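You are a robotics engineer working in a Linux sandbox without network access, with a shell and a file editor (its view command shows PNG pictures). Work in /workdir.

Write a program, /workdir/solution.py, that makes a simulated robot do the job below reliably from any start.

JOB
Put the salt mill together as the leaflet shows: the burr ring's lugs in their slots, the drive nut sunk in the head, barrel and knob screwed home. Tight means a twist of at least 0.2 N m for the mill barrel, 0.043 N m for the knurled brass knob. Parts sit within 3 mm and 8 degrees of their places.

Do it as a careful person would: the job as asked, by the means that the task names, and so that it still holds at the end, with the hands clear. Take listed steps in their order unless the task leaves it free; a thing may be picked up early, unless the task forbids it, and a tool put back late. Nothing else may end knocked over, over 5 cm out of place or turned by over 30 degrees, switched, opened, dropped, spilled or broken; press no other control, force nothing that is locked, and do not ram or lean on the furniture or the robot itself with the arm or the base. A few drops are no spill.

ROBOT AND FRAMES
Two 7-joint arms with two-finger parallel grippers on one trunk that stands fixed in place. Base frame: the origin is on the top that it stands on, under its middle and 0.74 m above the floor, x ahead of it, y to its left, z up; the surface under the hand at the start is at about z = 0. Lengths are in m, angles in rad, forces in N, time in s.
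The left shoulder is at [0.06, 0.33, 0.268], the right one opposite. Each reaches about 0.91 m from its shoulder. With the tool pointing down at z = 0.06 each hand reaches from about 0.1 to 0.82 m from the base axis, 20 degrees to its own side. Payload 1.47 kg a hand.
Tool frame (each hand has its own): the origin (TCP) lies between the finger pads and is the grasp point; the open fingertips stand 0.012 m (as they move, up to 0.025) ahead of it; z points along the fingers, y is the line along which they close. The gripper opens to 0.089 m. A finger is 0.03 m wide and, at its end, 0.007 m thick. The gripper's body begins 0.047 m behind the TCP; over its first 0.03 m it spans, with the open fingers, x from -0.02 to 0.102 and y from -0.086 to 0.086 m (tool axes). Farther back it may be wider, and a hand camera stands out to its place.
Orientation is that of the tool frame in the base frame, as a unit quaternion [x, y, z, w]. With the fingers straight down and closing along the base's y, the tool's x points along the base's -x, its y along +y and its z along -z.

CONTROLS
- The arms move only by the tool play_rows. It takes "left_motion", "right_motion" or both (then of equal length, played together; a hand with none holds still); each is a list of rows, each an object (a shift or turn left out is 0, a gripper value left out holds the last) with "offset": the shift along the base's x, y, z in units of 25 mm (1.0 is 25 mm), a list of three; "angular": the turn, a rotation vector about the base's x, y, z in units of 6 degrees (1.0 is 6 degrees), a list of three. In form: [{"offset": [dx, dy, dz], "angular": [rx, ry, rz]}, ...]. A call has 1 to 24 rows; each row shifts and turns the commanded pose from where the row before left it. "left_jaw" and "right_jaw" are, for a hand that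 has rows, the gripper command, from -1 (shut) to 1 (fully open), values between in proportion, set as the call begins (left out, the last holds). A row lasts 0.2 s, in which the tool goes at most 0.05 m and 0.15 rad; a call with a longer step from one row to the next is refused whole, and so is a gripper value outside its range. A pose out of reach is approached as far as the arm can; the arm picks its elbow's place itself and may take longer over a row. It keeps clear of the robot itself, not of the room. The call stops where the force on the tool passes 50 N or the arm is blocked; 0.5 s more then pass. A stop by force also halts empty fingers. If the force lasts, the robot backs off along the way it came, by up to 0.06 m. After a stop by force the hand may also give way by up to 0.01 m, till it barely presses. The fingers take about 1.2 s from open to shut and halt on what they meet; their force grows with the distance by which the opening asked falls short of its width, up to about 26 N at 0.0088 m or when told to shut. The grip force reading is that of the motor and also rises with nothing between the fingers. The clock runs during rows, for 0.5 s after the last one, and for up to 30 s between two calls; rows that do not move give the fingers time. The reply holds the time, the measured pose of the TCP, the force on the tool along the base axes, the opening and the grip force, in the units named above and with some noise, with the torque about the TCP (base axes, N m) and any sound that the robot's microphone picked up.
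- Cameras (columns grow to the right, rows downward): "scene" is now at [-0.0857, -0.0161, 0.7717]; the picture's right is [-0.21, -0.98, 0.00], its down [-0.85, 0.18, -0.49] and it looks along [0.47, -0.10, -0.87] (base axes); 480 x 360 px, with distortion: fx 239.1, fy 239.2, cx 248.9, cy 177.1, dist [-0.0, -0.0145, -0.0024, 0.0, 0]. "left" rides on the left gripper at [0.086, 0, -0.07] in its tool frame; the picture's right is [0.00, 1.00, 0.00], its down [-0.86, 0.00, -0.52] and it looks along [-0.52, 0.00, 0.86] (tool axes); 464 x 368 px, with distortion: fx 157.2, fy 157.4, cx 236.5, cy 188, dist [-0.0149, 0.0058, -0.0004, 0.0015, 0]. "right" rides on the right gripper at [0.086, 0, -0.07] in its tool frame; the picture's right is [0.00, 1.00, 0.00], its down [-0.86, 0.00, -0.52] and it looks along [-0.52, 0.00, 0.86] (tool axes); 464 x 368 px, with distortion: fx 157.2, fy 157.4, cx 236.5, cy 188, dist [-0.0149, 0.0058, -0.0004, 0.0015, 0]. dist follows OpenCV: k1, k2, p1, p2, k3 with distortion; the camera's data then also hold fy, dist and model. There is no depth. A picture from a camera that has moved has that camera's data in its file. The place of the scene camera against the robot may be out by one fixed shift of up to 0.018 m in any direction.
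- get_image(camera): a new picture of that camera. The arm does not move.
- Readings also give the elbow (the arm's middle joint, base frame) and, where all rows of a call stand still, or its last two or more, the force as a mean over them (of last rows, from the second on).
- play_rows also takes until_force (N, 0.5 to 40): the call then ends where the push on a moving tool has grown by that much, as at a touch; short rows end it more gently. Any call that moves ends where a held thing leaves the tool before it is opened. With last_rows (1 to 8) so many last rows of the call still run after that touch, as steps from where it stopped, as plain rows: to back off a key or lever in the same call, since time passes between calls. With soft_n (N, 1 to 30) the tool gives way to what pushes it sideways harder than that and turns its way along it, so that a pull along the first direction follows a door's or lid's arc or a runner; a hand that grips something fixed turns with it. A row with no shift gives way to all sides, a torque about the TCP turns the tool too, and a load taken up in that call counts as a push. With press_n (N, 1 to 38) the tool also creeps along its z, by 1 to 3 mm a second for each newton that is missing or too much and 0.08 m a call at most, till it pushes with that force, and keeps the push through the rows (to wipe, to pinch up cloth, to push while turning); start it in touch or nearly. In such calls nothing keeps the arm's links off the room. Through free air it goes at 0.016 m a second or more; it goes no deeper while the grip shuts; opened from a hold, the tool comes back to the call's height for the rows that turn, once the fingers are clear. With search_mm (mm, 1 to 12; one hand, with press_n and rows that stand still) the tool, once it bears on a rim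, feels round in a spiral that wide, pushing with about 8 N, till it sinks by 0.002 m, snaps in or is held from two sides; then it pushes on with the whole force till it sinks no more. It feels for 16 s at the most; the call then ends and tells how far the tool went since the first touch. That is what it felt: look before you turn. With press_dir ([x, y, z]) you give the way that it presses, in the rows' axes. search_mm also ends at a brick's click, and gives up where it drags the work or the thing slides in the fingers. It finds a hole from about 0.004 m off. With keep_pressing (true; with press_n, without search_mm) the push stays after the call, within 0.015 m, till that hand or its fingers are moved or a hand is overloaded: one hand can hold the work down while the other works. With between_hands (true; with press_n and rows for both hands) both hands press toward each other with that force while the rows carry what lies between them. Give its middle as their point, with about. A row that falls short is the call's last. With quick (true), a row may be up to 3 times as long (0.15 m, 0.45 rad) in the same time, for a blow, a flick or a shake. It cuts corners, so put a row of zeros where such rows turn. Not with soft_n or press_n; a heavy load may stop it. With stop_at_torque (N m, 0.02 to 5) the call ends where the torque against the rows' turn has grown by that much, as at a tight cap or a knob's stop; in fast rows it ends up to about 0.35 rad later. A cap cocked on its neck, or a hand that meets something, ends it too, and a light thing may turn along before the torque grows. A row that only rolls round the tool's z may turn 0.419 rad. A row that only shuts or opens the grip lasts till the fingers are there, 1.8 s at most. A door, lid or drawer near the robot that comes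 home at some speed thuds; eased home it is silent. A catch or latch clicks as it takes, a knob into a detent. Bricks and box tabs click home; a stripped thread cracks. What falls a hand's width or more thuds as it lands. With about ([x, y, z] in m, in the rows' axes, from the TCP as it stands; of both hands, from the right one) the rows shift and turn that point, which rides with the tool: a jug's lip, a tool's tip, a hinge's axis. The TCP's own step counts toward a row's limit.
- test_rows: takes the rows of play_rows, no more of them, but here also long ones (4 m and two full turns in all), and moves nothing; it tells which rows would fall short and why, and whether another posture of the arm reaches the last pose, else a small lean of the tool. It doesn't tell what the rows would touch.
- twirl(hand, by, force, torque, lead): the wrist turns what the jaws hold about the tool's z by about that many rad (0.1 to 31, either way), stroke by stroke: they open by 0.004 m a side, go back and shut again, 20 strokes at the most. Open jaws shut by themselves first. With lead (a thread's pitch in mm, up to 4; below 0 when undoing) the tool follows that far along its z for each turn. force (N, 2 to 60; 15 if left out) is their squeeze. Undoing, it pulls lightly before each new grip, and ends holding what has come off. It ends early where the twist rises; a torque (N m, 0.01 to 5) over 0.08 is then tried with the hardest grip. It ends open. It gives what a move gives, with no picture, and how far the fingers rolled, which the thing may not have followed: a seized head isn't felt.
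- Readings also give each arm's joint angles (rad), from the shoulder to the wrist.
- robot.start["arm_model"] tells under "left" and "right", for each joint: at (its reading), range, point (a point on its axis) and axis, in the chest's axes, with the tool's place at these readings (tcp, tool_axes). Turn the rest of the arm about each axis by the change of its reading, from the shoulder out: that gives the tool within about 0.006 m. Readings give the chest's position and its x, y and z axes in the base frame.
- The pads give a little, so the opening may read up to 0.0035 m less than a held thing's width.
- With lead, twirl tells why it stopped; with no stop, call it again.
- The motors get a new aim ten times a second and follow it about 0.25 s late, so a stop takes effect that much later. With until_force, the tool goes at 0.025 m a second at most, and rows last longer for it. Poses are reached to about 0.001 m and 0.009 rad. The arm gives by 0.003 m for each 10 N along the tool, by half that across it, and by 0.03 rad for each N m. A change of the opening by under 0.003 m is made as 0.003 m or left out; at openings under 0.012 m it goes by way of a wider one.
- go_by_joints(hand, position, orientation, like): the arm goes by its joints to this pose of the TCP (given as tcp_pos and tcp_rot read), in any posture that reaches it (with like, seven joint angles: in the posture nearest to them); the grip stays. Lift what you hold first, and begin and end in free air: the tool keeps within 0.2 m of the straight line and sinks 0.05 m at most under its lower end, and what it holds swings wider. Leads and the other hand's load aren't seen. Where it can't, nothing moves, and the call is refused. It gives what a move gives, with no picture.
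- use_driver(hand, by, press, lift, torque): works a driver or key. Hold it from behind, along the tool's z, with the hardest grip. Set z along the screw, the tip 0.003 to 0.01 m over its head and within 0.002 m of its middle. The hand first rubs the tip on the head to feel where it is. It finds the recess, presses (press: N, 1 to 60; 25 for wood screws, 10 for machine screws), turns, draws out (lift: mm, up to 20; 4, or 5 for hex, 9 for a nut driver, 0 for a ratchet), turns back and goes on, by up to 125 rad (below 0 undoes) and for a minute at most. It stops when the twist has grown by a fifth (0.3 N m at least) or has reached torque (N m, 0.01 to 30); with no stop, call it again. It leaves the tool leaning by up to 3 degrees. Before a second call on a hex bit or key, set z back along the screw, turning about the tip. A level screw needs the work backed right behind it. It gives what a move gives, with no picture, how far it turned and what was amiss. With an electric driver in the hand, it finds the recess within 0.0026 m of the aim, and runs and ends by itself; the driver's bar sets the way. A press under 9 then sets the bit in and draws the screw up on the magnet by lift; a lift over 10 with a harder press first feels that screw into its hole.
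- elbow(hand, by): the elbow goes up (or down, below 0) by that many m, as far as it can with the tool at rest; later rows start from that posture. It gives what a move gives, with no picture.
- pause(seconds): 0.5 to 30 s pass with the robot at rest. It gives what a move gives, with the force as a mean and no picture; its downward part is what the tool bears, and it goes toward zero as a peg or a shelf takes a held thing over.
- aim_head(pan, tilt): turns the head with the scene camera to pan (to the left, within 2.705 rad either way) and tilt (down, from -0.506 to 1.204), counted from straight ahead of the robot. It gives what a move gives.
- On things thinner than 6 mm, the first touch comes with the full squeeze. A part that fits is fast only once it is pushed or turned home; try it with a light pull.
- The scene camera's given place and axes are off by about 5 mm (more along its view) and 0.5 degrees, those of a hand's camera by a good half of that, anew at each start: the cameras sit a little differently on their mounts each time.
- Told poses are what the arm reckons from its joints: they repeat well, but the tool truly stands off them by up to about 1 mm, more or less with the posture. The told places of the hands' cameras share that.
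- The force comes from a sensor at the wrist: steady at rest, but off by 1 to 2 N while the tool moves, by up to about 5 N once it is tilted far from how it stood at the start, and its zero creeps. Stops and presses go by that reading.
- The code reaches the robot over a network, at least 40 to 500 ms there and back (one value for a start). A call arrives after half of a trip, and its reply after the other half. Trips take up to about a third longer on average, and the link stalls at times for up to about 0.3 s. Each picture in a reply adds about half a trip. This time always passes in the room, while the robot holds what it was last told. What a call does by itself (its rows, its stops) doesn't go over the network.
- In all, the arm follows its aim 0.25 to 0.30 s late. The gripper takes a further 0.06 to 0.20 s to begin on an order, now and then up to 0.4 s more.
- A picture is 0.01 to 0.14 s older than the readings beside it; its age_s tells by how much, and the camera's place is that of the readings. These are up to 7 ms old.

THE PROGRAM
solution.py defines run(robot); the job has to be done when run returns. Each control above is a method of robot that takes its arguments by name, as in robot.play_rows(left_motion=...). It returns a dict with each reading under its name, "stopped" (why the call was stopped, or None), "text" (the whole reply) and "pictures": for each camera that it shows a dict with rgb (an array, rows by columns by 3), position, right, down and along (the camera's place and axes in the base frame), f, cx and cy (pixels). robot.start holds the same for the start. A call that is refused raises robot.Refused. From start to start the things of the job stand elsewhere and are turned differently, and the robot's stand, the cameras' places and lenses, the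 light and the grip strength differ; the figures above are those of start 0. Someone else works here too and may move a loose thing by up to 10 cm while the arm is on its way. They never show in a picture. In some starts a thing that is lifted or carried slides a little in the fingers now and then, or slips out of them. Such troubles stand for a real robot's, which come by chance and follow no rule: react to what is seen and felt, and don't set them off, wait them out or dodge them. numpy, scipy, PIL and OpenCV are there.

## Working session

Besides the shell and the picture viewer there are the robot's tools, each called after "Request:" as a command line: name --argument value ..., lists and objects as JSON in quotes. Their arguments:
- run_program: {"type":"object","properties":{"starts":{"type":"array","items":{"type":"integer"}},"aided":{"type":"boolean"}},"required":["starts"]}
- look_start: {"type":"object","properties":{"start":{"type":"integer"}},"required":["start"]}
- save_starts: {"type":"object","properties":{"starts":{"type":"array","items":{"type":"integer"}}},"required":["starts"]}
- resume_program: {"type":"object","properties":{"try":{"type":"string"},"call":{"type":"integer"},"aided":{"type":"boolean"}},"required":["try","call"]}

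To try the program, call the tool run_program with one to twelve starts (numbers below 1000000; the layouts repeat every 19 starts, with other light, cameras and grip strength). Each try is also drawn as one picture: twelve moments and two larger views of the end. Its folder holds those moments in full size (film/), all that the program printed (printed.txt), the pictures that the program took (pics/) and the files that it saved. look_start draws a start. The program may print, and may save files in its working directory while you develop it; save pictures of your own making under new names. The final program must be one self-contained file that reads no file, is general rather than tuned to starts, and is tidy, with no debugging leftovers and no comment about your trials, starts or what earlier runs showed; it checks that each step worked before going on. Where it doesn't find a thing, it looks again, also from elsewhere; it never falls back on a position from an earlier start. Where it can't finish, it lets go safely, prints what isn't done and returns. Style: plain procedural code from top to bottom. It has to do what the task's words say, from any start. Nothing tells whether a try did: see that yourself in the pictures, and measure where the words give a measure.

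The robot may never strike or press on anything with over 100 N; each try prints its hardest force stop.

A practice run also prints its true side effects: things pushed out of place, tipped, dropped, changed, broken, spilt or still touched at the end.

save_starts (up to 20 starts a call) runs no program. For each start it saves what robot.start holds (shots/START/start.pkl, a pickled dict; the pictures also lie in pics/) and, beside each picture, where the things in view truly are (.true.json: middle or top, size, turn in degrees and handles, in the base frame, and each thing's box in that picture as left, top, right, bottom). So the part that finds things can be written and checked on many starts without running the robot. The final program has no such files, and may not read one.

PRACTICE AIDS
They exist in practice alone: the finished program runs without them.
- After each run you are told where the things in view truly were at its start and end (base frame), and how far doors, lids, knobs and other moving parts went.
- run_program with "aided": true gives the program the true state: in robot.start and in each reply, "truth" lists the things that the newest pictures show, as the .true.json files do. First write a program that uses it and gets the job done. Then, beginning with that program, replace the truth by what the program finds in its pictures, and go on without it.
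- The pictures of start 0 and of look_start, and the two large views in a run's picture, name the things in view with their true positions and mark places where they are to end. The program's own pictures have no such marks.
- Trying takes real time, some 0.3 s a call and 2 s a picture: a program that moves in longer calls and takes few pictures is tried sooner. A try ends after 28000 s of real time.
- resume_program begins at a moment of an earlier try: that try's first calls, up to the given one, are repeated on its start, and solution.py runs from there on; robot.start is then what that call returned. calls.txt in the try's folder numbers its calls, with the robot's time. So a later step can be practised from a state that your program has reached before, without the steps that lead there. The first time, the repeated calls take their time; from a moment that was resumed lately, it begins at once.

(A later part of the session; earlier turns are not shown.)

View /workdir/pics/v.png

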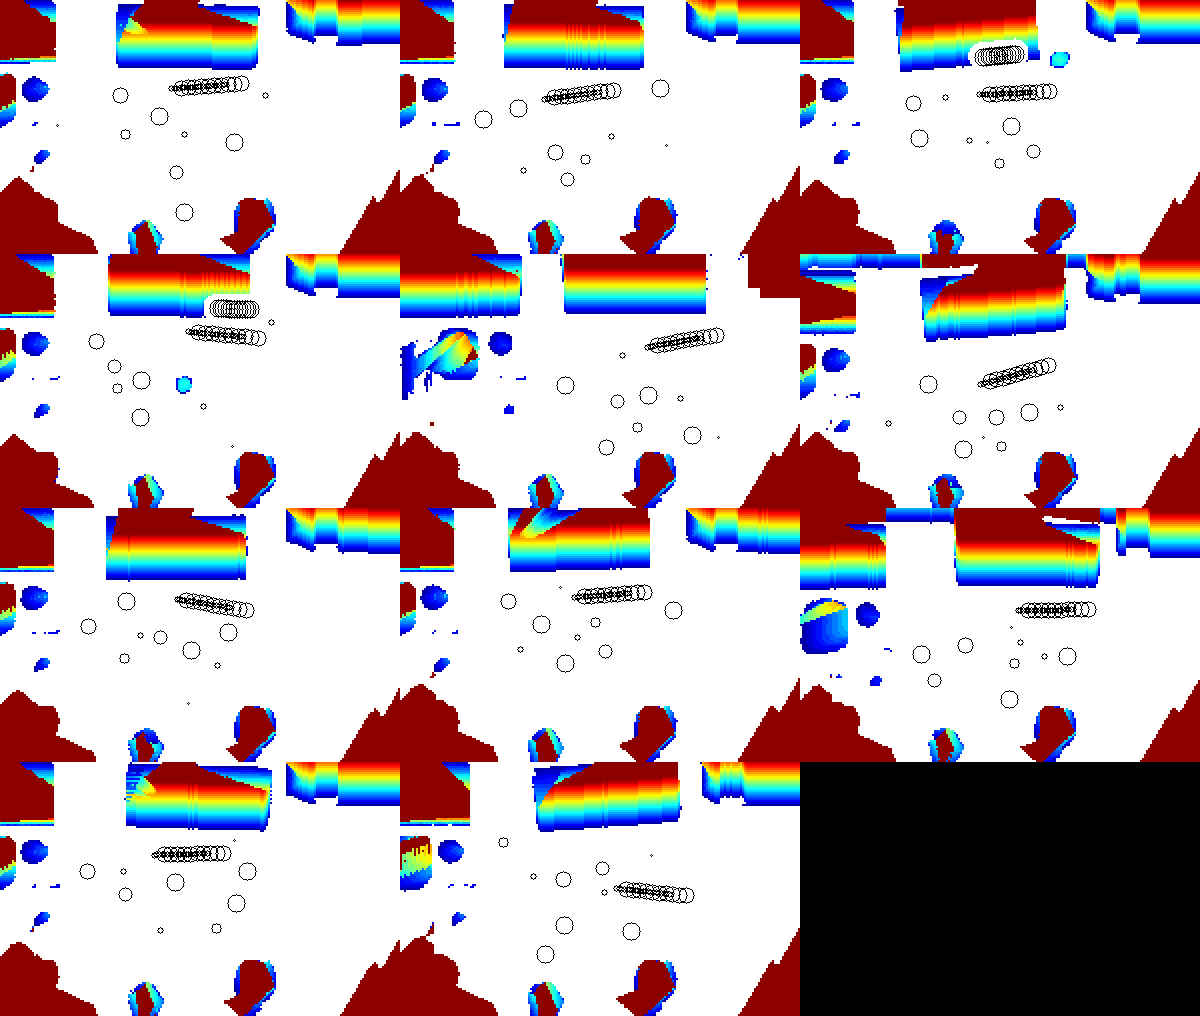

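```bash
cd /workdir; ls; ls src dev runs | head -100; wc -l src/* dev/*
```

```text
dev
pics
runs
shots
solution.py
src
start0
dev:
S21.pkl
S22.pkl
S25.pkl
S28.pkl
base0.py
base1.py
build.sh
cam.py
data.py
debug.py
kin.py
layouts.py
layouts.txt
leaf.py
main.py
mounts.pkl
off.py
plan_test.py
sheet.py
survey_run.py
t1.py
t2.py
t3.py
v1.py
v2.py
v3.py
v4.py
x17.py

runs:
002_start1
003_start0
004_start0
005_start0
006_start0
007_start0
008_start16
008_start2
008_start7
008_start8
009_start0
010_start0
011_start0
012_start0
013_start0
014_start0
015_start0
015_start20
015_start21
015_start22
015_start23
015_start24
015_start25
015_start26
015_start27
015_start28
015_start29
015_start35
016_start0
016_start21
016_start23
016_start25
017_start21
017_start23
017_start24
017_start25
017_start26
017_start27
017_start28
017_start30
017_start31
017_start32
017_start33
017_start34

src:
a_head.py
b_robot.py
c_vision.py
d_find.py
e_plan.py
f_steps.py
p_parts.py
      66 src/a_head.py
     115 src/b_robot.py
     154 src/c_vision.py
     138 src/d_find.py
     174 src/e_plan.py
     546 src/f_steps.py
      59 src/p_parts.py
   81394 dev/S21.pkl
   81170 dev/S22.pkl
   82444 dev/S25.pkl
   81182 dev/S28.pkl
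      47 dev/base0.py
      83 dev/base1.py
       2 dev/build.sh
      36 dev/cam.py
       9 dev/data.py
      49 dev/debug.py
      33 dev/kin.py
      17 dev/layouts.py
     127 dev/layouts.txt
      16 dev/leaf.py
    1047 dev/main.py
       3 dev/mounts.pkl
      30 dev/off.py
      19 dev/plan_test.py
       8 dev/sheet.py
      29 dev/survey_run.py
      30 dev/t1.py
       8 dev/t2.py
      15 dev/t3.py
      14 dev/v1.py
       8 dev/v2.py
       4 dev/v3.py
      15 dev/v4.py
      62 dev/x17.py
  329153 total
```

```bash
cd /workdir; cat src/a_head.py src/p_parts.py src/b_robot.py
```

```text
"""Assembles the salt mill in the leaflet's order.

The right hand finds the parts with its camera, sets the foot on a free spot and builds on it.
The left hand fetches what the right one cannot reach and holds the head while the knob is tightened.
Lengths are in m and angles in degrees unless said otherwise; joint angles are in rad.
"""
import cv2
import numpy as np
from scipy import ndimage, optimize
from scipy.spatial.transform import Rotation

MM = 0.001
UP = np.array([0.0, 0.0, 1.0])
LEVEL = np.eye(3)[:2]
HANDS = ('left', 'right')
S = {}  # all that is known about the robot and the table


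# ---------------------------------------------------------------- geometry

def turned(vector):
    """The rotation matrix of a rotation vector in rad."""
    return cv2.Rodrigues(np.asarray(vector, float))[0]


def turn_of(R):
    return Rotation.from_matrix(R).as_rotvec()


def about_z(angle):
    return turned(UP * np.radians(angle))


def tool(yaw, tilt=0.0):
    """Tool axes: fingers down, leaning by tilt toward the camera's side, then turned by yaw."""
    return about_z(yaw) @ np.diag([-1.0, 1.0, -1.0]) @ turned([0, -np.radians(tilt), 0])


def leaning(direction, lean):
    """The axes of a part whose top leans over toward this direction."""
    return about_z(direction) @ turned([0, np.radians(lean), 0])


def yaw_of(R):
    return np.degrees(np.arctan2(-R[0, 1], R[1, 1]))


def heading(v):
    return np.degrees(np.arctan2(v[1], v[0]))


def wrapped(angle, period=360):
    return (angle + period / 2) % period - period / 2


def at_height(p, z):
    return np.array([p[0], p[1], z])


def norm(v):
    return np.linalg.norm(v, axis=-1)


def finger_end(width):
    """How far the fingers end ahead of the TCP at this opening."""
    return np.sqrt(0.055 ** 2 - (width / 2 - 0.009) ** 2) - 0.030


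# ---------------------------------------------------------------- the parts, in the leaflet's order

# Half cross-sections as (radius, height) in mm.
PROFILE = {name: np.array(points) * MM for name, points in {
    'foot': [(0, 0), (29, 0), (29, 18), (20.5, 18), (20.5, 30), (16.6, 30), (16.6, 14), (10.7, 14), (10.7, 4), (0, 4)],
    'spindle': [(0, 0), (9.8, 0), (9.8, 9), (5.5, 24), (2.6, 24), (2.6, 161), (1.5, 163), (0, 163)],
    'spring': [(4.2, 0), (5.7, 0), (5.7, 24), (4.2, 24)],
    'ring': [(10.5, 0), (16, 0), (16, 28), (6.5, 28), (6.5, 14)],
    'barrel': [(21, 0), (28, 0), (28, 12), (24.5, 35), (24.3, 62), (26.3, 80), (26, 85), (21, 85), (21, 97),
               (14.2, 97), (14.2, 30)],
    'band': [(21.5, 0), (26.5, 0), (26.5, 8), (21.5, 8)],
    'bush': [(4, 0), (14, 0), (14, 8), (17.5, 8), (17.5, 18), (4, 18)],
    'head': [(21.5, 0), (26.5, 0), (28.2, 8), (28, 18), (24.5, 28), (18.5, 37), (10.7, 37), (10.7, 31), (4, 31),
             (4, 14), (21.5, 14)],
    'nut': [(3, 0), (10, 0), (10, 14), (3, 14)],
    'knob': [(2.3, 0), (7.5, 0), (10.3, 5), (10.3, 12), (9, 16), (5, 20), (0, 20), (0, 11), (2.3, 11)],
}.items()}
RADIUS = {name: points[:, 0].max() for name, points in PROFILE.items()}
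HEIGHT = {name: points[:, 1].max() for name, points in PROFILE.items()}

# Height of each part's underside in the finished mill.
SEAT = {'foot': 0.0, 'spindle': 0.004, 'spring': 0.028, 'ring': 0.014, 'barrel': 0.018, 'band': 0.103,
        'bush': 0.107, 'head': 0.111, 'nut': 0.142, 'knob': 0.156}

# How far above its seat a part may stop when it is lowered, before it is turned.
SLACK = {'spindle': 0.005, 'spring': 0.006, 'ring': 0.018, 'barrel': 0.007, 'band': 0.004, 'bush': 0.004,
         'head': 0.0022, 'nut': 0.013, 'knob': 0.008}
BARREL_TORQUE, KNOB_TORQUE = 0.26, 0.075  # N m, with a margin over what counts as tight
SLANT = 38  # the tool's tilt with which the spindle passes the palm while a part is lowered to the foot

# Width where a part is gripped, and the height of the fingers' ends on it.
GRIP = {'foot': (0.058, 0.004), 'spindle': (0.005, 0.100), 'spring': (0.0115, 0.011), 'ring': (0.032, 0.0195),
        'barrel': (0.042, 0.087), 'band': (0.053, 0.002), 'bush': (0.035, 0.0095), 'head': (0.056, 0.004),
        'nut': (0.019, 0.0075), 'knob': (0.0206, 0.004)}

# The leans at which each part can rest on the table.
LEANS = {'foot': (0, 90, 125, 180), 'spindle': (90, 93), 'spring': (0, 90), 'ring': (0, 90, 180), 'barrel': (0, 92, 180),
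         'band': (0, 90), 'bush': (0, 61, 90, 180), 'head': (0, 84, 116, 180), 'nut': (0, 90), 'knob': (0, 88, 132, 180)}
HALF_WAY = {'head': 116, 'spindle': 93}  # leans, other than 90, at which a part is laid down so that it stays
REST_HEIGHT = 0.027  # of the spindle's axis when it lies level on its rest

# Width and height of the place where a part that has fallen over is gripped.
BELLY = {'foot': (0.058, 0.013), 'spindle': (0.005, 0.100), 'spring': (0.0115, 0.020), 'ring': (0.032, 0.026),
         'barrel': (0.050, 0.052), 'band': (0.053, 0.004), 'bush': (0.035, 0.015), 'head': (0.056, 0.015),
         'nut': (0.021, 0.010), 'knob': (0.0206, 0.012)}

# Straight edges that show how a part is turned: the angle after which they repeat, and their ends in mm.
MARKS = {'foot': (180, [((15.8, 5, 30), (19.9, 5, 30)), ((19.9, 5, 30), (19.9, 5, 19))]),
         'ring': (180, [((17, 3.5, 14), (20.5, 3.5, 14)), ((20.5, 3.5, 14), (20.5, 0, 14))]),
         'nut': (60, [((9.5, 0, 14), (9.5, 5.3, 14))])}
NUT_FLAT = [((-9.5, 0, 0), (-9.5, 5.5, 0)), ((-9.5, 5.5, 0), (-9.5, 5.5, 7)), ((-9.5, 5.5, 7), (-9.5, 5.5, 14)),
            ((-9.5, 5.5, 14), (-9.5, 0, 14))]  # all that shows of a nut on its side; the other faces mirror the table


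def lowest_point(name, axes):
    """How far a part with these axes reaches below the middle of its underside."""
    return (PROFILE[name] @ [norm(axes[:2, 2]), -axes[2, 2]]).max()


# ---------------------------------------------------------------- the arms

def call(control, **arguments):
    reply = getattr(S['robot'], control)(**arguments)
    if 'right_tcp_pos' in reply:
        S['now'] = reply
    return reply


def pose(hand='right'):
    return np.array(S['now'][hand + '_tcp_pos']), Rotation.from_quat(S['now'][hand + '_tcp_rot']).as_matrix()


def joints(hand='right'):
    return np.array(S['now'][hand + '_joint angles'])


def stand(hand='right'):
    """Where the arm stands on the table."""
    return at_height(S['arm'][hand]['point'][0], 0)


def forward(hand, q):
    """The TCP, the tool axes, and each joint's point and axis for these joint angles."""
    arm = S['arm'][hand]
    R, shift, points, axes = np.eye(3), np.array(S['now']['chest position']), [], []
    for point, axis, change in zip(arm['point'], arm['axis'], q - arm['at']):
        points.append(R @ point + shift)
        axes.append(R @ axis)
        R = R @ turned(axis * change)
        shift = points[-1] - R @ point
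    return R @ arm['tcp'] + shift, R @ arm['tool_axes'].T, np.array(points), np.array(axes)


def inverse(hand, p, R, near=None):
    """Joint angles for a pose, with the elbow upright and some room to the limits; None if there are none."""
    arm = S['arm'][hand]
    side = np.sign(arm['axis'][0][2])
    bearing = heading(p - 0.2 * R[:, 2] - arm['point'][0])
    q = near
    if q is None:
        q = np.radians([side * bearing, 0, 0, 115, 0, 70, side * wrapped(bearing - yaw_of(R) + 180)])
    for _ in range(30):
        tcp, axes, points, pins = forward(hand, q)
        error = np.r_[p - tcp, 0.2 * turn_of(R @ axes.T)]
        if norm(error) < 0.3 * MM:
            return q
        J = np.c_[np.cross(pins, tcp - points), 0.2 * pins].T * [1, 1, 0, 1, 1, 1, 1]
        step = J.T @ np.linalg.solve(J @ J.T + 1e-4 * np.eye(6), error)
        q = np.clip(q + step / max(1, abs(step).max() / 0.4), arm['range'][:, 0] + 0.03, arm['range'][:, 1] - 0.03)
    return None


def rows_through(poses):
    return [{'offset': list((b[0] - a[0]) / 0.025), 'angular': list(np.degrees(turn_of(b[1] @ a[1].T)) / 6)}
            for a, b in zip(poses, poses[1:])]


def follow(path, hand='right', **stops):
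    """Moves through a list of poses. True if one of the asked-for stops ended it; any other stop is an error."""
    for first in range(0, len(path), 24):
        poses = [S['aim'][hand]] + path[first:first + 24]
        reply = call('play_rows', **{hand + '_motion': rows_through(poses)}, **stops)
        why = reply['stopped'] or ('a pose is out of reach' if 'out of reach' in reply['text'] else '')
        S['aim'][hand] = pose(hand) if why else poses[-1]
        if "row's line" in why:
            start, way = poses[0][0], poses[-1][0] - poses[0][0]
            S['aim'][hand] = start + way * ((pose(hand)[0] - start) @ way) / (way @ way), poses[-1][1]
        if 'asked' in why:
            return True
        if why:
            raise RuntimeError(why)
    return False


def straight(start, goal, step=0.045):
    way, turn = goal[0] - start[0], turn_of(goal[1] @ start[1].T)
    count = int(max(norm(way) / step, norm(turn) / 0.14)) + 1
    return [(start[0] + way * k / count, turned(turn * k / count) @ start[1]) for k in range(1, count + 1)]


def move_to(p, hand='right', step=0.045, **stops):
    return follow(straight(S['aim'][hand], (p, S['aim'][hand][1]), step), hand, **stops)


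def move_by(way, hand='right', step=0.02, **stops):
    return move_to(S['aim'][hand][0] + way, hand, step, **stops)


def twist(angle, step, sink=0.0, centre=None, **stops):
    """Turns the right hand clockwise, seen from above, about an upright axis, sinking as it goes."""
    p, R = S['aim']['right']
    centre = p if centre is None else centre
    shares = np.linspace(0, 1, int(abs(angle) / step) + 2)[1:]
    return follow([(centre + about_z(-angle * k) @ (p - centre) - sink * k * UP, about_z(-angle * k) @ R)
                   for k in shares], **stops)


def set_jaws(width, hand='right'):
    call('play_rows', **{hand + '_motion': [{}], hand + '_jaw': float(np.clip(width / 0.0445 - 1, -1, 1))})


def opening(hand='right'):
    return S['now'][hand + '_width']


def force(hand='right'):
    return np.array(S['now'][hand + '_wrist_force'])


def tested(path, hand):
    """What the robot says about its reach along a path."""
    return call('test_rows', **{hand + '_motion': rows_through([S['aim'][hand]] + path)})['text']
```

```bash
cd /workdir; cat src/c_vision.py src/d_find.py
```

```text
# ---------------------------------------------------------------- pictures

CAMERA = np.array([0.086, 0.0, -0.07])


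def take_view(hand='right'):
    call('pause', seconds=0.5)
    return view_of(call('get_image', camera=hand)['pictures'][hand], hand)


def view_of(picture, hand):
    """A hand camera's picture with its colour measures, its edges and the pixels that the gripper leaves free."""
    tcp, R = pose(hand)
    view = dict(picture, hand=hand, position=tcp + R @ CAMERA)
    rgb = picture['rgb'].astype(np.float32)
    r, g, b = np.moveaxis(np.log(cv2.GaussianBlur(rgb, (0, 0), 0.7) + 8), 2, 0)
    colour = np.dstack([g, r - b, r - g - 0.4 * (r - b)])
    gap = opening(hand) / 2
    end = finger_end(2 * gap)
    free = np.ones(r.shape, np.float32)
    free[int(project(view, tcp + R @ [0.026, 0, -0.042])[1]):] = 0
    for side in (-1, 1):
        for shape in ([(-1, 3), (11, 3), (-1, -45), (18, -45)], [(-1, -35), (26, -35), (50, -60), (0, -62)]):
            corners = [(x, side * (gap + y * MM), end + z * MM) for y, z in shape for x in (-0.018, 0.018)]
            cv2.fillConvexPoly(free, cv2.convexHull(project(view, tcp + corners @ R.T).astype(np.int32)), 0)
    view.update(colour=colour, free=free)
    sharp = cv2.GaussianBlur(rgb @ np.float32([[0.33, 1, 1], [0.33, 0, -1.3], [0.33, -1.3, 0]]) / 130, (0, 0), 0.7)
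    view['slope'] = [cv2.Scharr(sharp, -1, 1 - k, k, scale=1 / 32) for k in (0, 1)]
    return view


def camera(view):
    """The camera's place and axes, corrected by what is known about its mount."""
    axes, mount = np.c_[view['right'], view['down'], view['along']], S['mount'][view['hand']]
    return view['position'] + axes @ mount[:3], axes @ turned(mount[3:])


def project(view, points):
    eye, axes = camera(view)
    local = (points - eye) @ axes
    x, y = (np.clip(local[..., k] / np.maximum(local[..., 2], MM), -2.5, 2.5) for k in (0, 1))
    k1, k2, p1, p2, k3 = view['dist']
    rr = x * x + y * y
    gain = 1 + rr * (k1 + rr * (k2 + rr * k3))
    return np.stack([view['cx'] + view['f'] * (x * gain + 2 * p1 * x * y + p2 * (rr + 2 * x * x)),
                     view['cy'] + view['fy'] * (y * gain + 2 * p2 * x * y + p1 * (rr + 2 * y * y))], -1)


def sample(image, pixels, how=cv2.INTER_LINEAR):
    """The image at a two-dimensional array of pixel positions; zero outside it."""
    return cv2.remap(image, pixels.astype(np.float32), None, how)


def straight_edges(edges, base, axes):
    """Points on straight edges and on their mirror images, with the edges' directions there."""
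    edges = np.vstack([edges, np.multiply(edges, [1, -1, 1])]) * MM @ axes.T
    runs = edges[:, 1] - edges[:, 0]
    points = np.vstack([edges[:, 0] + k * runs for k in np.linspace(0.1, 0.9, 5)])
    return base + points, np.tile(runs / norm(runs)[:, None], (5, 1))


def outline(name, base, axes, eye):
    """Points on the edges of a part that can be seen from the eye, with the edges' directions there."""
    if name == 'nut' and abs(axes[2, 2]) < 0.3:
        return straight_edges(NUT_FLAT, base, axes)
    profile = PROFILE[name]
    eye = (eye - base) @ axes
    run = np.roll(profile, -1, 0) - profile
    normal = run[:, ::-1] * [1, -1] / norm(run)[:, None]
    points, tangents = [], []
    for i, (r, z) in enumerate(profile):
        a = np.linspace(0, 2 * np.pi, int(r / (0.3 * MM)), endpoint=False)
        rim = np.c_[np.cos(a), np.sin(a), 0 * a]
        before, after = (n[0] * (rim @ eye - r) + n[1] * (eye[2] - z) > 0 for n in normal[[i - 1, i]])
        if normal[i - 1] @ run[i] < 0:
            rim = rim[(before | after) if normal[i - 1] @ normal[i] < 0.4 else (before != after)]
            points.append(r * rim + z * UP)
            tangents.append(np.cross(UP, rim))
        reach = r * normal[i, 0] - normal[i, 1] * (eye[2] - z)
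        if abs(reach) < normal[i, 0] * norm(eye[:2]):
            along = profile[i] + np.arange(MM, norm(run[i]), 2 * MM)[:, None] * run[i] / norm(run[i])
            for side in (-1, 1):
                a = np.arctan2(eye[1], eye[0]) + side * np.arccos(reach / normal[i, 0] / norm(eye[:2]))
                plane = np.array([[np.cos(a), np.sin(a), 0], UP])
                points.append(along @ plane)
                tangents.append(np.tile(run[i] @ plane / norm(run[i]), (len(along), 1)))
    points, tangents = np.vstack(points), np.vstack(tangents)
    solid = cv2.fillPoly(np.zeros((700, 130), np.uint8), [np.round(profile * 4000).astype(np.int32) + [0, 2]], 1)
    rays = points[:, None] + ((eye - points) / norm(eye - points)[:, None])[:, None] * np.arange(1, 90)[:, None] * MM
    cells = np.dstack([norm(rays[..., :2]), rays[..., 2]]) * 4000 + [0, 2]
    seen = ~sample(cv2.erode(solid, None), cells, cv2.INTER_NEAREST).any(1)
    return base + points[seen] @ axes.T, tangents[seen] @ axes.T


def edge_support(view, points, tangents, shifts):
    """For each shift of an outline, how well edges in the picture follow it, from 0 to 1."""
    along = project(view, points + MM * tangents) - project(view, points)
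    pixels = project(view, points + shifts[:, None])
    weight = norm(along) * sample(view['free'], project(view, points)[None])[0]
    along /= norm(along)[:, None]
    gx, gy = (sample(slope, pixels, cv2.INTER_CUBIC) for slope in view['slope'])
    across = norm(gx * along[:, 1:] - gy * along[:, :1])
    strength = np.maximum(across - norm(gx * along[:, :1] + gy * along[:, 1:]), 0)
    return strength / (strength + 0.08) @ weight / (weight.sum() + 5)


def lattice(reach, count, ways=LEVEL):
    steps = np.linspace(-reach, reach, count)
    return np.dstack(np.meshgrid(steps, steps)).reshape(-1, 2) @ np.array(ways)


def fit(views, name, base, axes, reach, ways=LEVEL):
    """Shifts a part along two directions till its outline lies on the pictures' edges; also tells how well it does."""
    for shifts in lattice(reach, 2 * round(reach / MM) + 1, ways), lattice(0.6 * MM, 5, ways):
        support = np.mean([edge_support(view, *outline(name, base, axes, camera(view)[0]), shifts) for view in views], 0)
        base = base + shifts[support.argmax()]
    return base, support.max()


def fit_turn(views, name, base):
    """How an upright part is turned, by its slots, lugs or flats."""
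    period, edges = MARKS[name]
    edges = np.vstack([edges @ about_z(a).T for a in range(0, 360, period)])
    return max((about_z(a) for a in range(period)),
               key=lambda R: sum(edge_support(view, *straight_edges(edges, base, R), np.zeros((1, 3))) for view in views))


def in_view(view, middle, size):
    box = middle + size * np.vstack([np.eye(3), -np.eye(3)])
    return sample(view['free'], project(view, box)[None]).min() > 0.5


def calibrate(views, places, reach):
    """Finds the camera's true seat on its mount: the one with which all views agree on where the parts stand."""
    hand, names, sightings = views[0]['hand'], list(places), []
    for view in views:
        for k, name in enumerate(names):
            middle = places[name] + HEIGHT[name] / 2 * UP
            if in_view(view, middle, max(RADIUS[name], HEIGHT[name] / 2)) and norm((middle - view['position'])[:2]) < 0.25:
                base, support = fit([view], name, places[name], np.eye(3), reach)
                z = outline(name, base, np.eye(3), view['position'])[0][:, 2].mean()
                sightings.append((view, k, z, project(view, base + z * UP)))

    def misfit(x):
        S['mount'][hand] = x[:6]
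        errors = [project(view, np.r_[x[6 + 2 * k:8 + 2 * k], z]) - pixel for view, k, z, pixel in sightings]
        return np.r_[np.ravel(errors), x[:3] / 0.01, x[3:6] / 0.015]

    first = np.r_[S['mount'][hand], np.ravel([places[name][:2] for name in names])]
    best = optimize.least_squares(misfit, first, loss='cauchy', f_scale=0.7, x_scale=MM)
    S['mount'][hand] = best.x[:6]
    return {name: np.r_[best.x[6 + 2 * k:8 + 2 * k], 0] for k, name in enumerate(names)}


# ---------------------------------------------------------------- finding things

CELL = 2 * MM
GRID = np.stack(np.meshgrid(np.arange(-0.04, 0.72, CELL), np.arange(-0.76, 0.44, CELL), [0.0], indexing='ij'), -1)[:, :, 0]
MAP = GRID[::3, ::3]
LEAFLET_SLOPE = 2.0  # leaflets lean back, away from the robot

# Each part's material, the height at which it is looked for, and its inner and outer radius there, all in mm.
LOOK = {'barrel': ('brown', 35, 0, 24), 'head': ('brown', 22, 0, 27), 'foot': ('brass', 18, 0, 28),
        'band': ('brass', 6, 22, 26), 'ring': ('white', 26, 7, 16), 'bush': ('dark', 16, 0, 17),
        'knob': ('brass', 13, 0, 9.5), 'spindle': ('white', 21, 0, 9), 'nut': ('steel', 15, 0, 9),
        'spring': ('steel', 9, 0, 5.5)}


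def table_colour(views):
    patch = GRID[90:230:3, 230:450:3]
    return np.median(np.vstack([sample(v['colour'], project(v, patch))[sample(v['free'], project(v, patch)) > 0.99]
                                for v in views]), 0)


def likeness(view, material):
    """For each pixel, from 0 to 1, how much it looks like the material, judged against the table's wood."""
    light, warm, red = np.moveaxis(view['colour'] - S['wood'], 2, 0)
    grey = [-warm / 0.4, 3 - abs(red) / 0.04]
    terms = {'brass': [warm / 0.16, -red / 0.04, 4 + red / 0.04], 'brown': [red / 0.06, 5 - red / 0.04, -light / 0.3],
             'white': grey + [light / 0.3], 'dark': grey + [-light / 0.35], 'steel': grey + [2.5 + light / 0.3],
             'grey': grey, 'wood': [3 - abs(warm) / 0.1, 3 - abs(red - 0.007) / 0.016]}
    return np.clip(np.min(terms[material], 0), 0, 1).astype(np.float32)


def layer(views, material, z):
    """The views' mean likeness to a material over the table at one height: only what is at that height is sharp."""
    total, weights = 0, 0.02
    for view in views:
        pixels = project(view, GRID + z * UP)
        weight = sample(view['free'], pixels) * (0.3 / norm(GRID - view['position'])) ** 4
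        total, weights = total + weight * sample(likeness(view, material), pixels), weights + weight
    return (total / weights).astype(np.float32)


def spread(image, mask):
    return cv2.filter2D(image, -1, (mask / mask.sum()).astype(np.float32))


def raised(name):
    return SEAT[name] if name in S['done'] else 0.0


def round_scores(views, name):
    """For each place on the table, how much it looks as if this part stood there."""
    material, height, inner, outer = LOOK[name]
    x, y = np.mgrid[-20:21, -20:21] * CELL / MM
    r = np.hypot(x, y)
    rim = abs(r - max(outer + 7, 17)) < 4
    image = layer(views, material, height * MM + raised(name))
    beside = [spread(image, rim & (abs(wrapped(heading([x, y]) - a)) < 23)) for a in range(0, 360, 30)]
    return spread(image, (r >= inner) & (r <= outer)) - (np.mean if outer > 20 else np.max)(beside, 0)


def resting(name, spot, direction, lean):
    """The pose of a part that rests with its thick part over a spot."""
    axes = leaning(direction, lean)
    height = REST_HEIGHT if (name, lean) == ('spindle', 90) else lowest_point(name, axes) + raised(name)
    return at_height(spot - axes[:, 2] * (0.011 if name == 'spindle' else HEIGHT[name] / 2), height), axes


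def rough_poses(views, name, spot, lean):
    """The spots and directions at which a part with this lean best fills its colour in all views."""
    count = 1 if lean % 180 == 0 else max(round(HEIGHT[name] / MM), 24)
    profile = PROFILE[name]
    skin = [(r, 0, z) for a, b in zip(profile, profile[1:]) if b[1] > a[1] for r, z in np.linspace(a, b, int(norm(b - a) / 0.012) + 2)]
    skin = np.vstack([skin @ about_z(a) for a in range(0, 360, 45)]) * [0.9, 0.9, 1]
    shifts = lattice(0.024 if name == 'barrel' else max(RADIUS[name] / 3, 0.006), 7)
    images = [likeness(view, 'steel' if name == 'spindle' else LOOK[name][0]) for view in views]
    poses = [resting(name, spot, 360 * k / count, lean) for k in range(count)]
    filled = np.array([sum(sample(image, project(view, base + skin @ axes.T + shifts[:, None])).mean(1)
                           for image, view in zip(images, views)) for base, axes in poses])
    best = filled.max(1)
    peaks = np.flatnonzero(best == ndimage.maximum_filter1d(best, count // 8 + 1 if count > 24 else 1, mode='wrap'))
    return [(spot + shifts[filled[k].argmax()], 360 * k / count) for k in peaks if best[k] > 0.7 * best.max()]


def best_pose(views, name, spot, leans):
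    """Of all the ways in which a part can rest near a spot, the one that the views' edges bear out best."""
    def tried(spot, direction, lean, reach):
        base, axes = resting(name, spot, direction, lean)
        found, support = fit(views, name, base, axes, reach)
        return support * (0.85 if lean and name not in S['fallen'] else 1), direction, lean, tuple(spot + found - base)

    results = sorted(tried(*rough, lean, max(RADIUS[name] / 4, 0.003)) for lean in leans for rough in rough_poses(views, name, spot, lean))
    for step in np.array([1, 0.5, 0.25]) * min(0.3 / HEIGHT[name], 8):
        results += [tried(np.array(spot), direction + change, lean, 0.002)
                    for _, direction, lean, spot in results[-4:] if lean % 180 for change in (-step, step)]
        results.sort()
    dbg('poses', name, results)
    support, direction, lean, spot = results[-1]
    return support, resting(name, np.array(spot), direction, lean)


def recognise(views, name, count, leans, among_clutter=False):
    """The pose in which the nearest few of these views show a part, away from the other known things, or None."""
    scores = round_scores(views, name)
    if not among_clutter:
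        scores *= np.kron(S['heights'] == 0, np.ones((3, 3)))[:len(GRID)]
    for other in set(S['at']) - {'mill' if name in S['done'] else name, 'rest'}:
        for x, y, radius, _ in posts(other):
            scores[norm(GRID[..., :2] - [x, y]) < radius + 3 * MM] = 0
    best, found = 0.17, None
    for _ in range(4):
        spot, score = GRID.reshape(-1, 3)[scores.argmax()], scores.max()
        if score < 0.15 or best > 0.4:
            break
        scores[norm(GRID - spot) < max(0.02, 1.5 * RADIUS[name])] = 0
        near = [view for view in views if in_view(view, at_height(spot, raised(name) + 0.02), 0.015)]
        if near:
            support, placed = best_pose(sorted(near, key=lambda view: norm(view['position'] - spot))[:count], name, spot, leans)
            dbg('cand', name, spot, score, support, placed)
            if support * score ** 0.3 > best:
                best, found = support * score ** 0.3, placed
    return found


def height_map(views):
    """An upper bound on the height of what stands at each place: rays that end on bare wood pass only free air."""
    bare = []
    for view in views:
        wood = ndimage.binary_opening((likeness(view, 'wood') * view['free']) > 0.3, iterations=2)
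        labels, _ = ndimage.label(wood)
        bare.append(np.uint8(wood & (np.bincount(labels.ravel())[labels] > 3000)))
    filled = np.array([np.all([sample(mask, project(view, MAP + z * UP), cv2.INTER_NEAREST) == 0
                               for view, mask in zip(views, bare)], 0) for z in np.arange(0.002, 0.28, 0.01)])
    filled[:2] |= filled[2]
    heights = 0.01 * filled.cumprod(0).sum(0)
    leaflets = ndimage.binary_dilation(ndimage.binary_opening(heights > 0, np.ones((1, 40))), iterations=5)
    leaflets &= (MAP[..., 0] > 0.42) & (heights > 0)
    return np.where(leaflets, np.minimum(heights, LEAFLET_SLOPE * 3 * CELL * leaflets.cumsum(0)), heights)
```

```bash
cd /workdir; cat src/e_plan.py
```

```text
# ---------------------------------------------------------------- keeping clear

MIDDLE = (0.33, -0.06, 0)  # of the room in which both hands work well


def posts(name):
    """Upright cylinders (x, y, radius, height) that cover a known thing."""
    base, axes = S['at'][name]
    if name == 'mill':
        return [(*base[:2], RADIUS[part], SEAT[part] + HEIGHT[part]) for part in S['done']]
    if name == 'rest':
        return [(*(base + k * axes[:, 2])[:2], 0.024, 0.028) for k in np.linspace(-0.05, 0.13, 10)]
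    if abs(axes[2, 2]) > 0.99:
        return [(*base[:2], RADIUS[name] + (0.005 if name == 'ring' else 0), HEIGHT[name])]
    return [(*(base + k * axes[:, 2])[:2], RADIUS[name], base[2] + lowest_point(name, -axes)) for k in np.arange(0, HEIGHT[name], 0.008)]


def update_map():
    """Takes the known parts out of the height map, and works out the distance from each point to what is left."""
    for x, y, radius, _ in (post for name in S['at'] for post in posts(name)):
        S['heights'][(norm(MAP[..., :2] - [x, y]) < radius + 0.015) & (S['heights'] < 0.2)] = 0
    air = np.arange(0, 0.6, 0.01) > np.where(S['heights'] > 0, S['heights'] + MM, -1)[..., None]
    S['distance'] = ndimage.distance_transform_edt(air, [3 * CELL, 3 * CELL, 0.01])


def room(balls, skip=()):
    """How far each ball (x, y, z, radius) stays from everything on the table."""
    cells = (balls[:, :3] - GRID[0, 0]) / [3 * CELL, 3 * CELL, 0.01]
    gaps = ndimage.map_coordinates(S['distance'], cells.T, order=1, mode='nearest') - CELL
    for x, y, radius, height in (post for name in S['at'] if name not in skip for post in posts(name)):
        gaps = np.minimum(gaps, np.hypot(np.maximum(norm(balls[:, :2] - [x, y]) - radius, 0),
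                                         np.maximum(balls[:, 2] - height, 0)))
    return gaps - balls[:, 3]


def hand_room(hand, p, R, width, skip=(), q=None):
    """The least distance from the hand, its load and, given joint angles, its forearm to anything else."""
    gap, end = width / 2 / MM, finger_end(width) / MM
    half = [(x, gap + y, end - z, r) for x in (-11, 0, 11) for y, z, r in ((3.5, 4, 4.5), (4.5, 15, 5.5), (6, 28, 7))]
    half += [(0, gap + 13, end - 45, 15), (0, gap + 28, end - 60, 14), (0, gap / 2 + 48, -72, 16), (0, 33, -69, 23),
             (0, 11, -69, 23), (0, 22, -100, 32), (-40, 12, -100, 20), (88, 8, -82, 22)]
    balls = np.array(half + [(x, -y, z, r) for x, y, z, r in half] + [(52, 0, -90, 18), (0, 0, -140, 43), (0, 0, -190, 47)]) * MM
    if S['held'][hand]:
        name, base, axes = S['held'][hand]
        rims = [about_z(a) @ [RADIUS[name], 0, z] for a in range(0, 360, 45) for z in np.linspace(0, HEIGHT[name], 4)]
        balls = np.vstack([balls, np.c_[base + rims @ axes.T, np.zeros(len(rims))]])
    balls[:, :3] = p + balls[:, :3] @ R.T
    if q is not None:
        elbow, wrist, _, flange = forward(hand, q)[2][3:]
        balls = np.vstack([balls, np.c_[[flange, wrist, (2 * wrist + elbow) / 3, elbow], [0.055] * 4]])
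    bulky = balls[balls[:, 3] > 0.01]
    table, wall = bulky[:, 2], GRID[-1, 0, 0] - bulky[:, 0]
    other_arm, mast = norm(bulky[:, :2] - stand(hand)[:2] * [1, -1]) - 0.13, norm(bulky[:, :2]) - 0.04
    return min(room(balls, skip).min(), (np.min([table, wall, other_arm, mast], 0) - bulky[:, 3]).min())


def lowest(hand, p, R):
    """The height over the table of the fingers' ends or of the load, whichever hangs lower."""
    height = p[2] + 0.025 * R[2, 2] - 0.015 * abs(R[2, 0])
    if S['held'][hand]:
        name, base, axes = S['held'][hand]
        height = min(height, (p + R @ base)[2] - lowest_point(name, R @ axes))
    return height


def hover(hand, p, height):
    """A point over p that the arm reaches with ease."""
    foot = at_height(stand(hand), max(height, p[2]))
    way = at_height(p, foot[2]) - foot
    return p if p[2] > height - 0.02 else foot + way * np.clip(norm(way), 0.2, 0.62) / norm(way)


def swing(hand, p, R, q):
    reply = call('go_by_joints', hand=hand, position=list(p), orientation=list(Rotation.from_matrix(R).as_quat()), like=list(q))
    S['aim'][hand] = pose(hand) if reply['stopped'] else (p, R)
    if reply['stopped']:
        raise RuntimeError(reply['stopped'])


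def travel(hand, p, R, q):
    """Takes the hand to a pose: straight if that way is free, else up as far as needed, across by the joints, and down."""
    start, axes = S['aim'][hand]
    if norm(turn_of(R @ axes.T)) < 1 and norm(p - start) < 0.25:
        path = straight((start, axes), (p, R), 0.012)
        gaps = [hand_room(hand, *step, opening(hand)) for step in [(start, axes)] + path]
        if min(gaps) > min(0.015, 0.8 * gaps[0], 0.8 * gaps[-1]) and 'every row' in tested([(p, R)], hand):
            follow(straight((start, axes), (p, R), 0.035), hand)
            return True
    best = None
    for height in np.arange(0.08 if S['held'][hand] else 0.17, 0.39, 0.03):
        up, over = hover(hand, start, height), hover(hand, p, height)
        first, last = inverse(hand, up, axes, joints(hand)), inverse(hand, over, R, q)
        if first is not None and last is not None:
            way = [(*forward(hand, k)[:2], k) for k in np.linspace(first, last, 30)]
            gap = min(min(hand_room(hand, *step, opening(hand), q=k), lowest(hand, *step) - 0.005) for *step, k in way)
            if best is None or gap > best[0]:
                best = gap, up, over, last
            if gap > 0.03:
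                break
    if best is None or best[0] < 0.005:
        return False
    move_to(best[1], hand)
    swing(hand, best[2], R, best[3])
    if 'every row' not in tested([(p, R)], hand):
        return False
    move_to(p, hand)
    return True


def ranked(hand, options, width, skip):
    """The usable ones of some poses (p, R, merit), best first, each with its joint angles."""
    usable = []
    for p, R, merit in options:
        if hand_room(hand, p, R, width, skip) < 2 * MM:
            continue
        q = inverse(hand, p, R)
        if q is None or inverse(hand, hover(hand, p, 0.25), R, q) is None:
            continue
        gap = min(hand_room(hand, p, R, width, skip, q),
                  *(hand_room(hand, k, R, width, skip) for k in np.linspace(p + 0.03 * UP, hover(hand, p, 0.25), 4)))
        limits = S['arm'][hand]['range']
        cramped = np.maximum(0.3 - np.minimum(q - limits[:, 0], limits[:, 1] - q), 0).sum() + max(0.4 - abs(q[5]), 0)
        if gap > 2 * MM:
            usable.append((merit + 2 * np.log(min(gap / 0.025, 1)) - 0.15 * q[6] ** 2 - 0.1 * q[4] ** 2 - 4 * cramped, p, R, q))
    return sorted(usable, key=lambda option: -option[0])


def approach(hand, usable, above=0.0):
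    """Brings the hand over the best pose that the robot truly reaches, and gives that pose."""
    for _, p, R, q in usable[:12]:
        if 'no clear posture' in tested([(p, R)], hand):
            continue
        try:
            if travel(hand, p + above * UP, R, q) and 'every row' in tested([(p, R)], hand):
                return p, R
        except S['robot'].Refused:
            continue
    raise RuntimeError('no pose for the %s hand is free' % hand)


def rise(hand, height):
    """Takes the hand up as far toward this height as its posture allows."""
    p, R = S['aim'][hand]
    for goal in np.linspace(hover(hand, p, height), p, 4, endpoint=False):
        if 'every row' in tested([(goal, R)], hand):
            move_to(goal, hand)
            return


def parking(hand):
    side = np.sign(stand(hand)[1])
    return stand(hand) + [0, side * 0.27, 0.36], tool(-90 * side)


def park(hand):
    p, R = parking(hand)
    if norm(pose(hand)[0] - p) > 0.01:
        rise(hand, 0.3)
        swing(hand, p, R, inverse(hand, p, R))


def spot_merits(spots, name):
    """How good places are for a part: clear of everything else, and where both arms get at it."""
    low, high = (room(np.c_[spots + z * UP, 0 * spots[:, 0]], [name]) for z in (0.005, 0.12))
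    handy = (abs(norm(spots - stand('right')) - 0.42) < 0.15) & (abs(spots[:, 0] - 0.31) < 0.135)
    handy &= (norm(spots - stand('left')) > (0.39 if name == 'foot' else 0.25)) & (norm(spots - stand('left')) < 0.7)
    return handy + np.minimum(low, 0.09) + np.minimum(low, 0.05) + 0.5 * np.minimum(high, 0.14) - 0.15 * norm(spots - MIDDLE)


def free_spots(name):
    spots = GRID[::5, ::5].reshape(-1, 3)
    return spots[np.argsort(-spot_merits(spots, name))[:90:3]]
```

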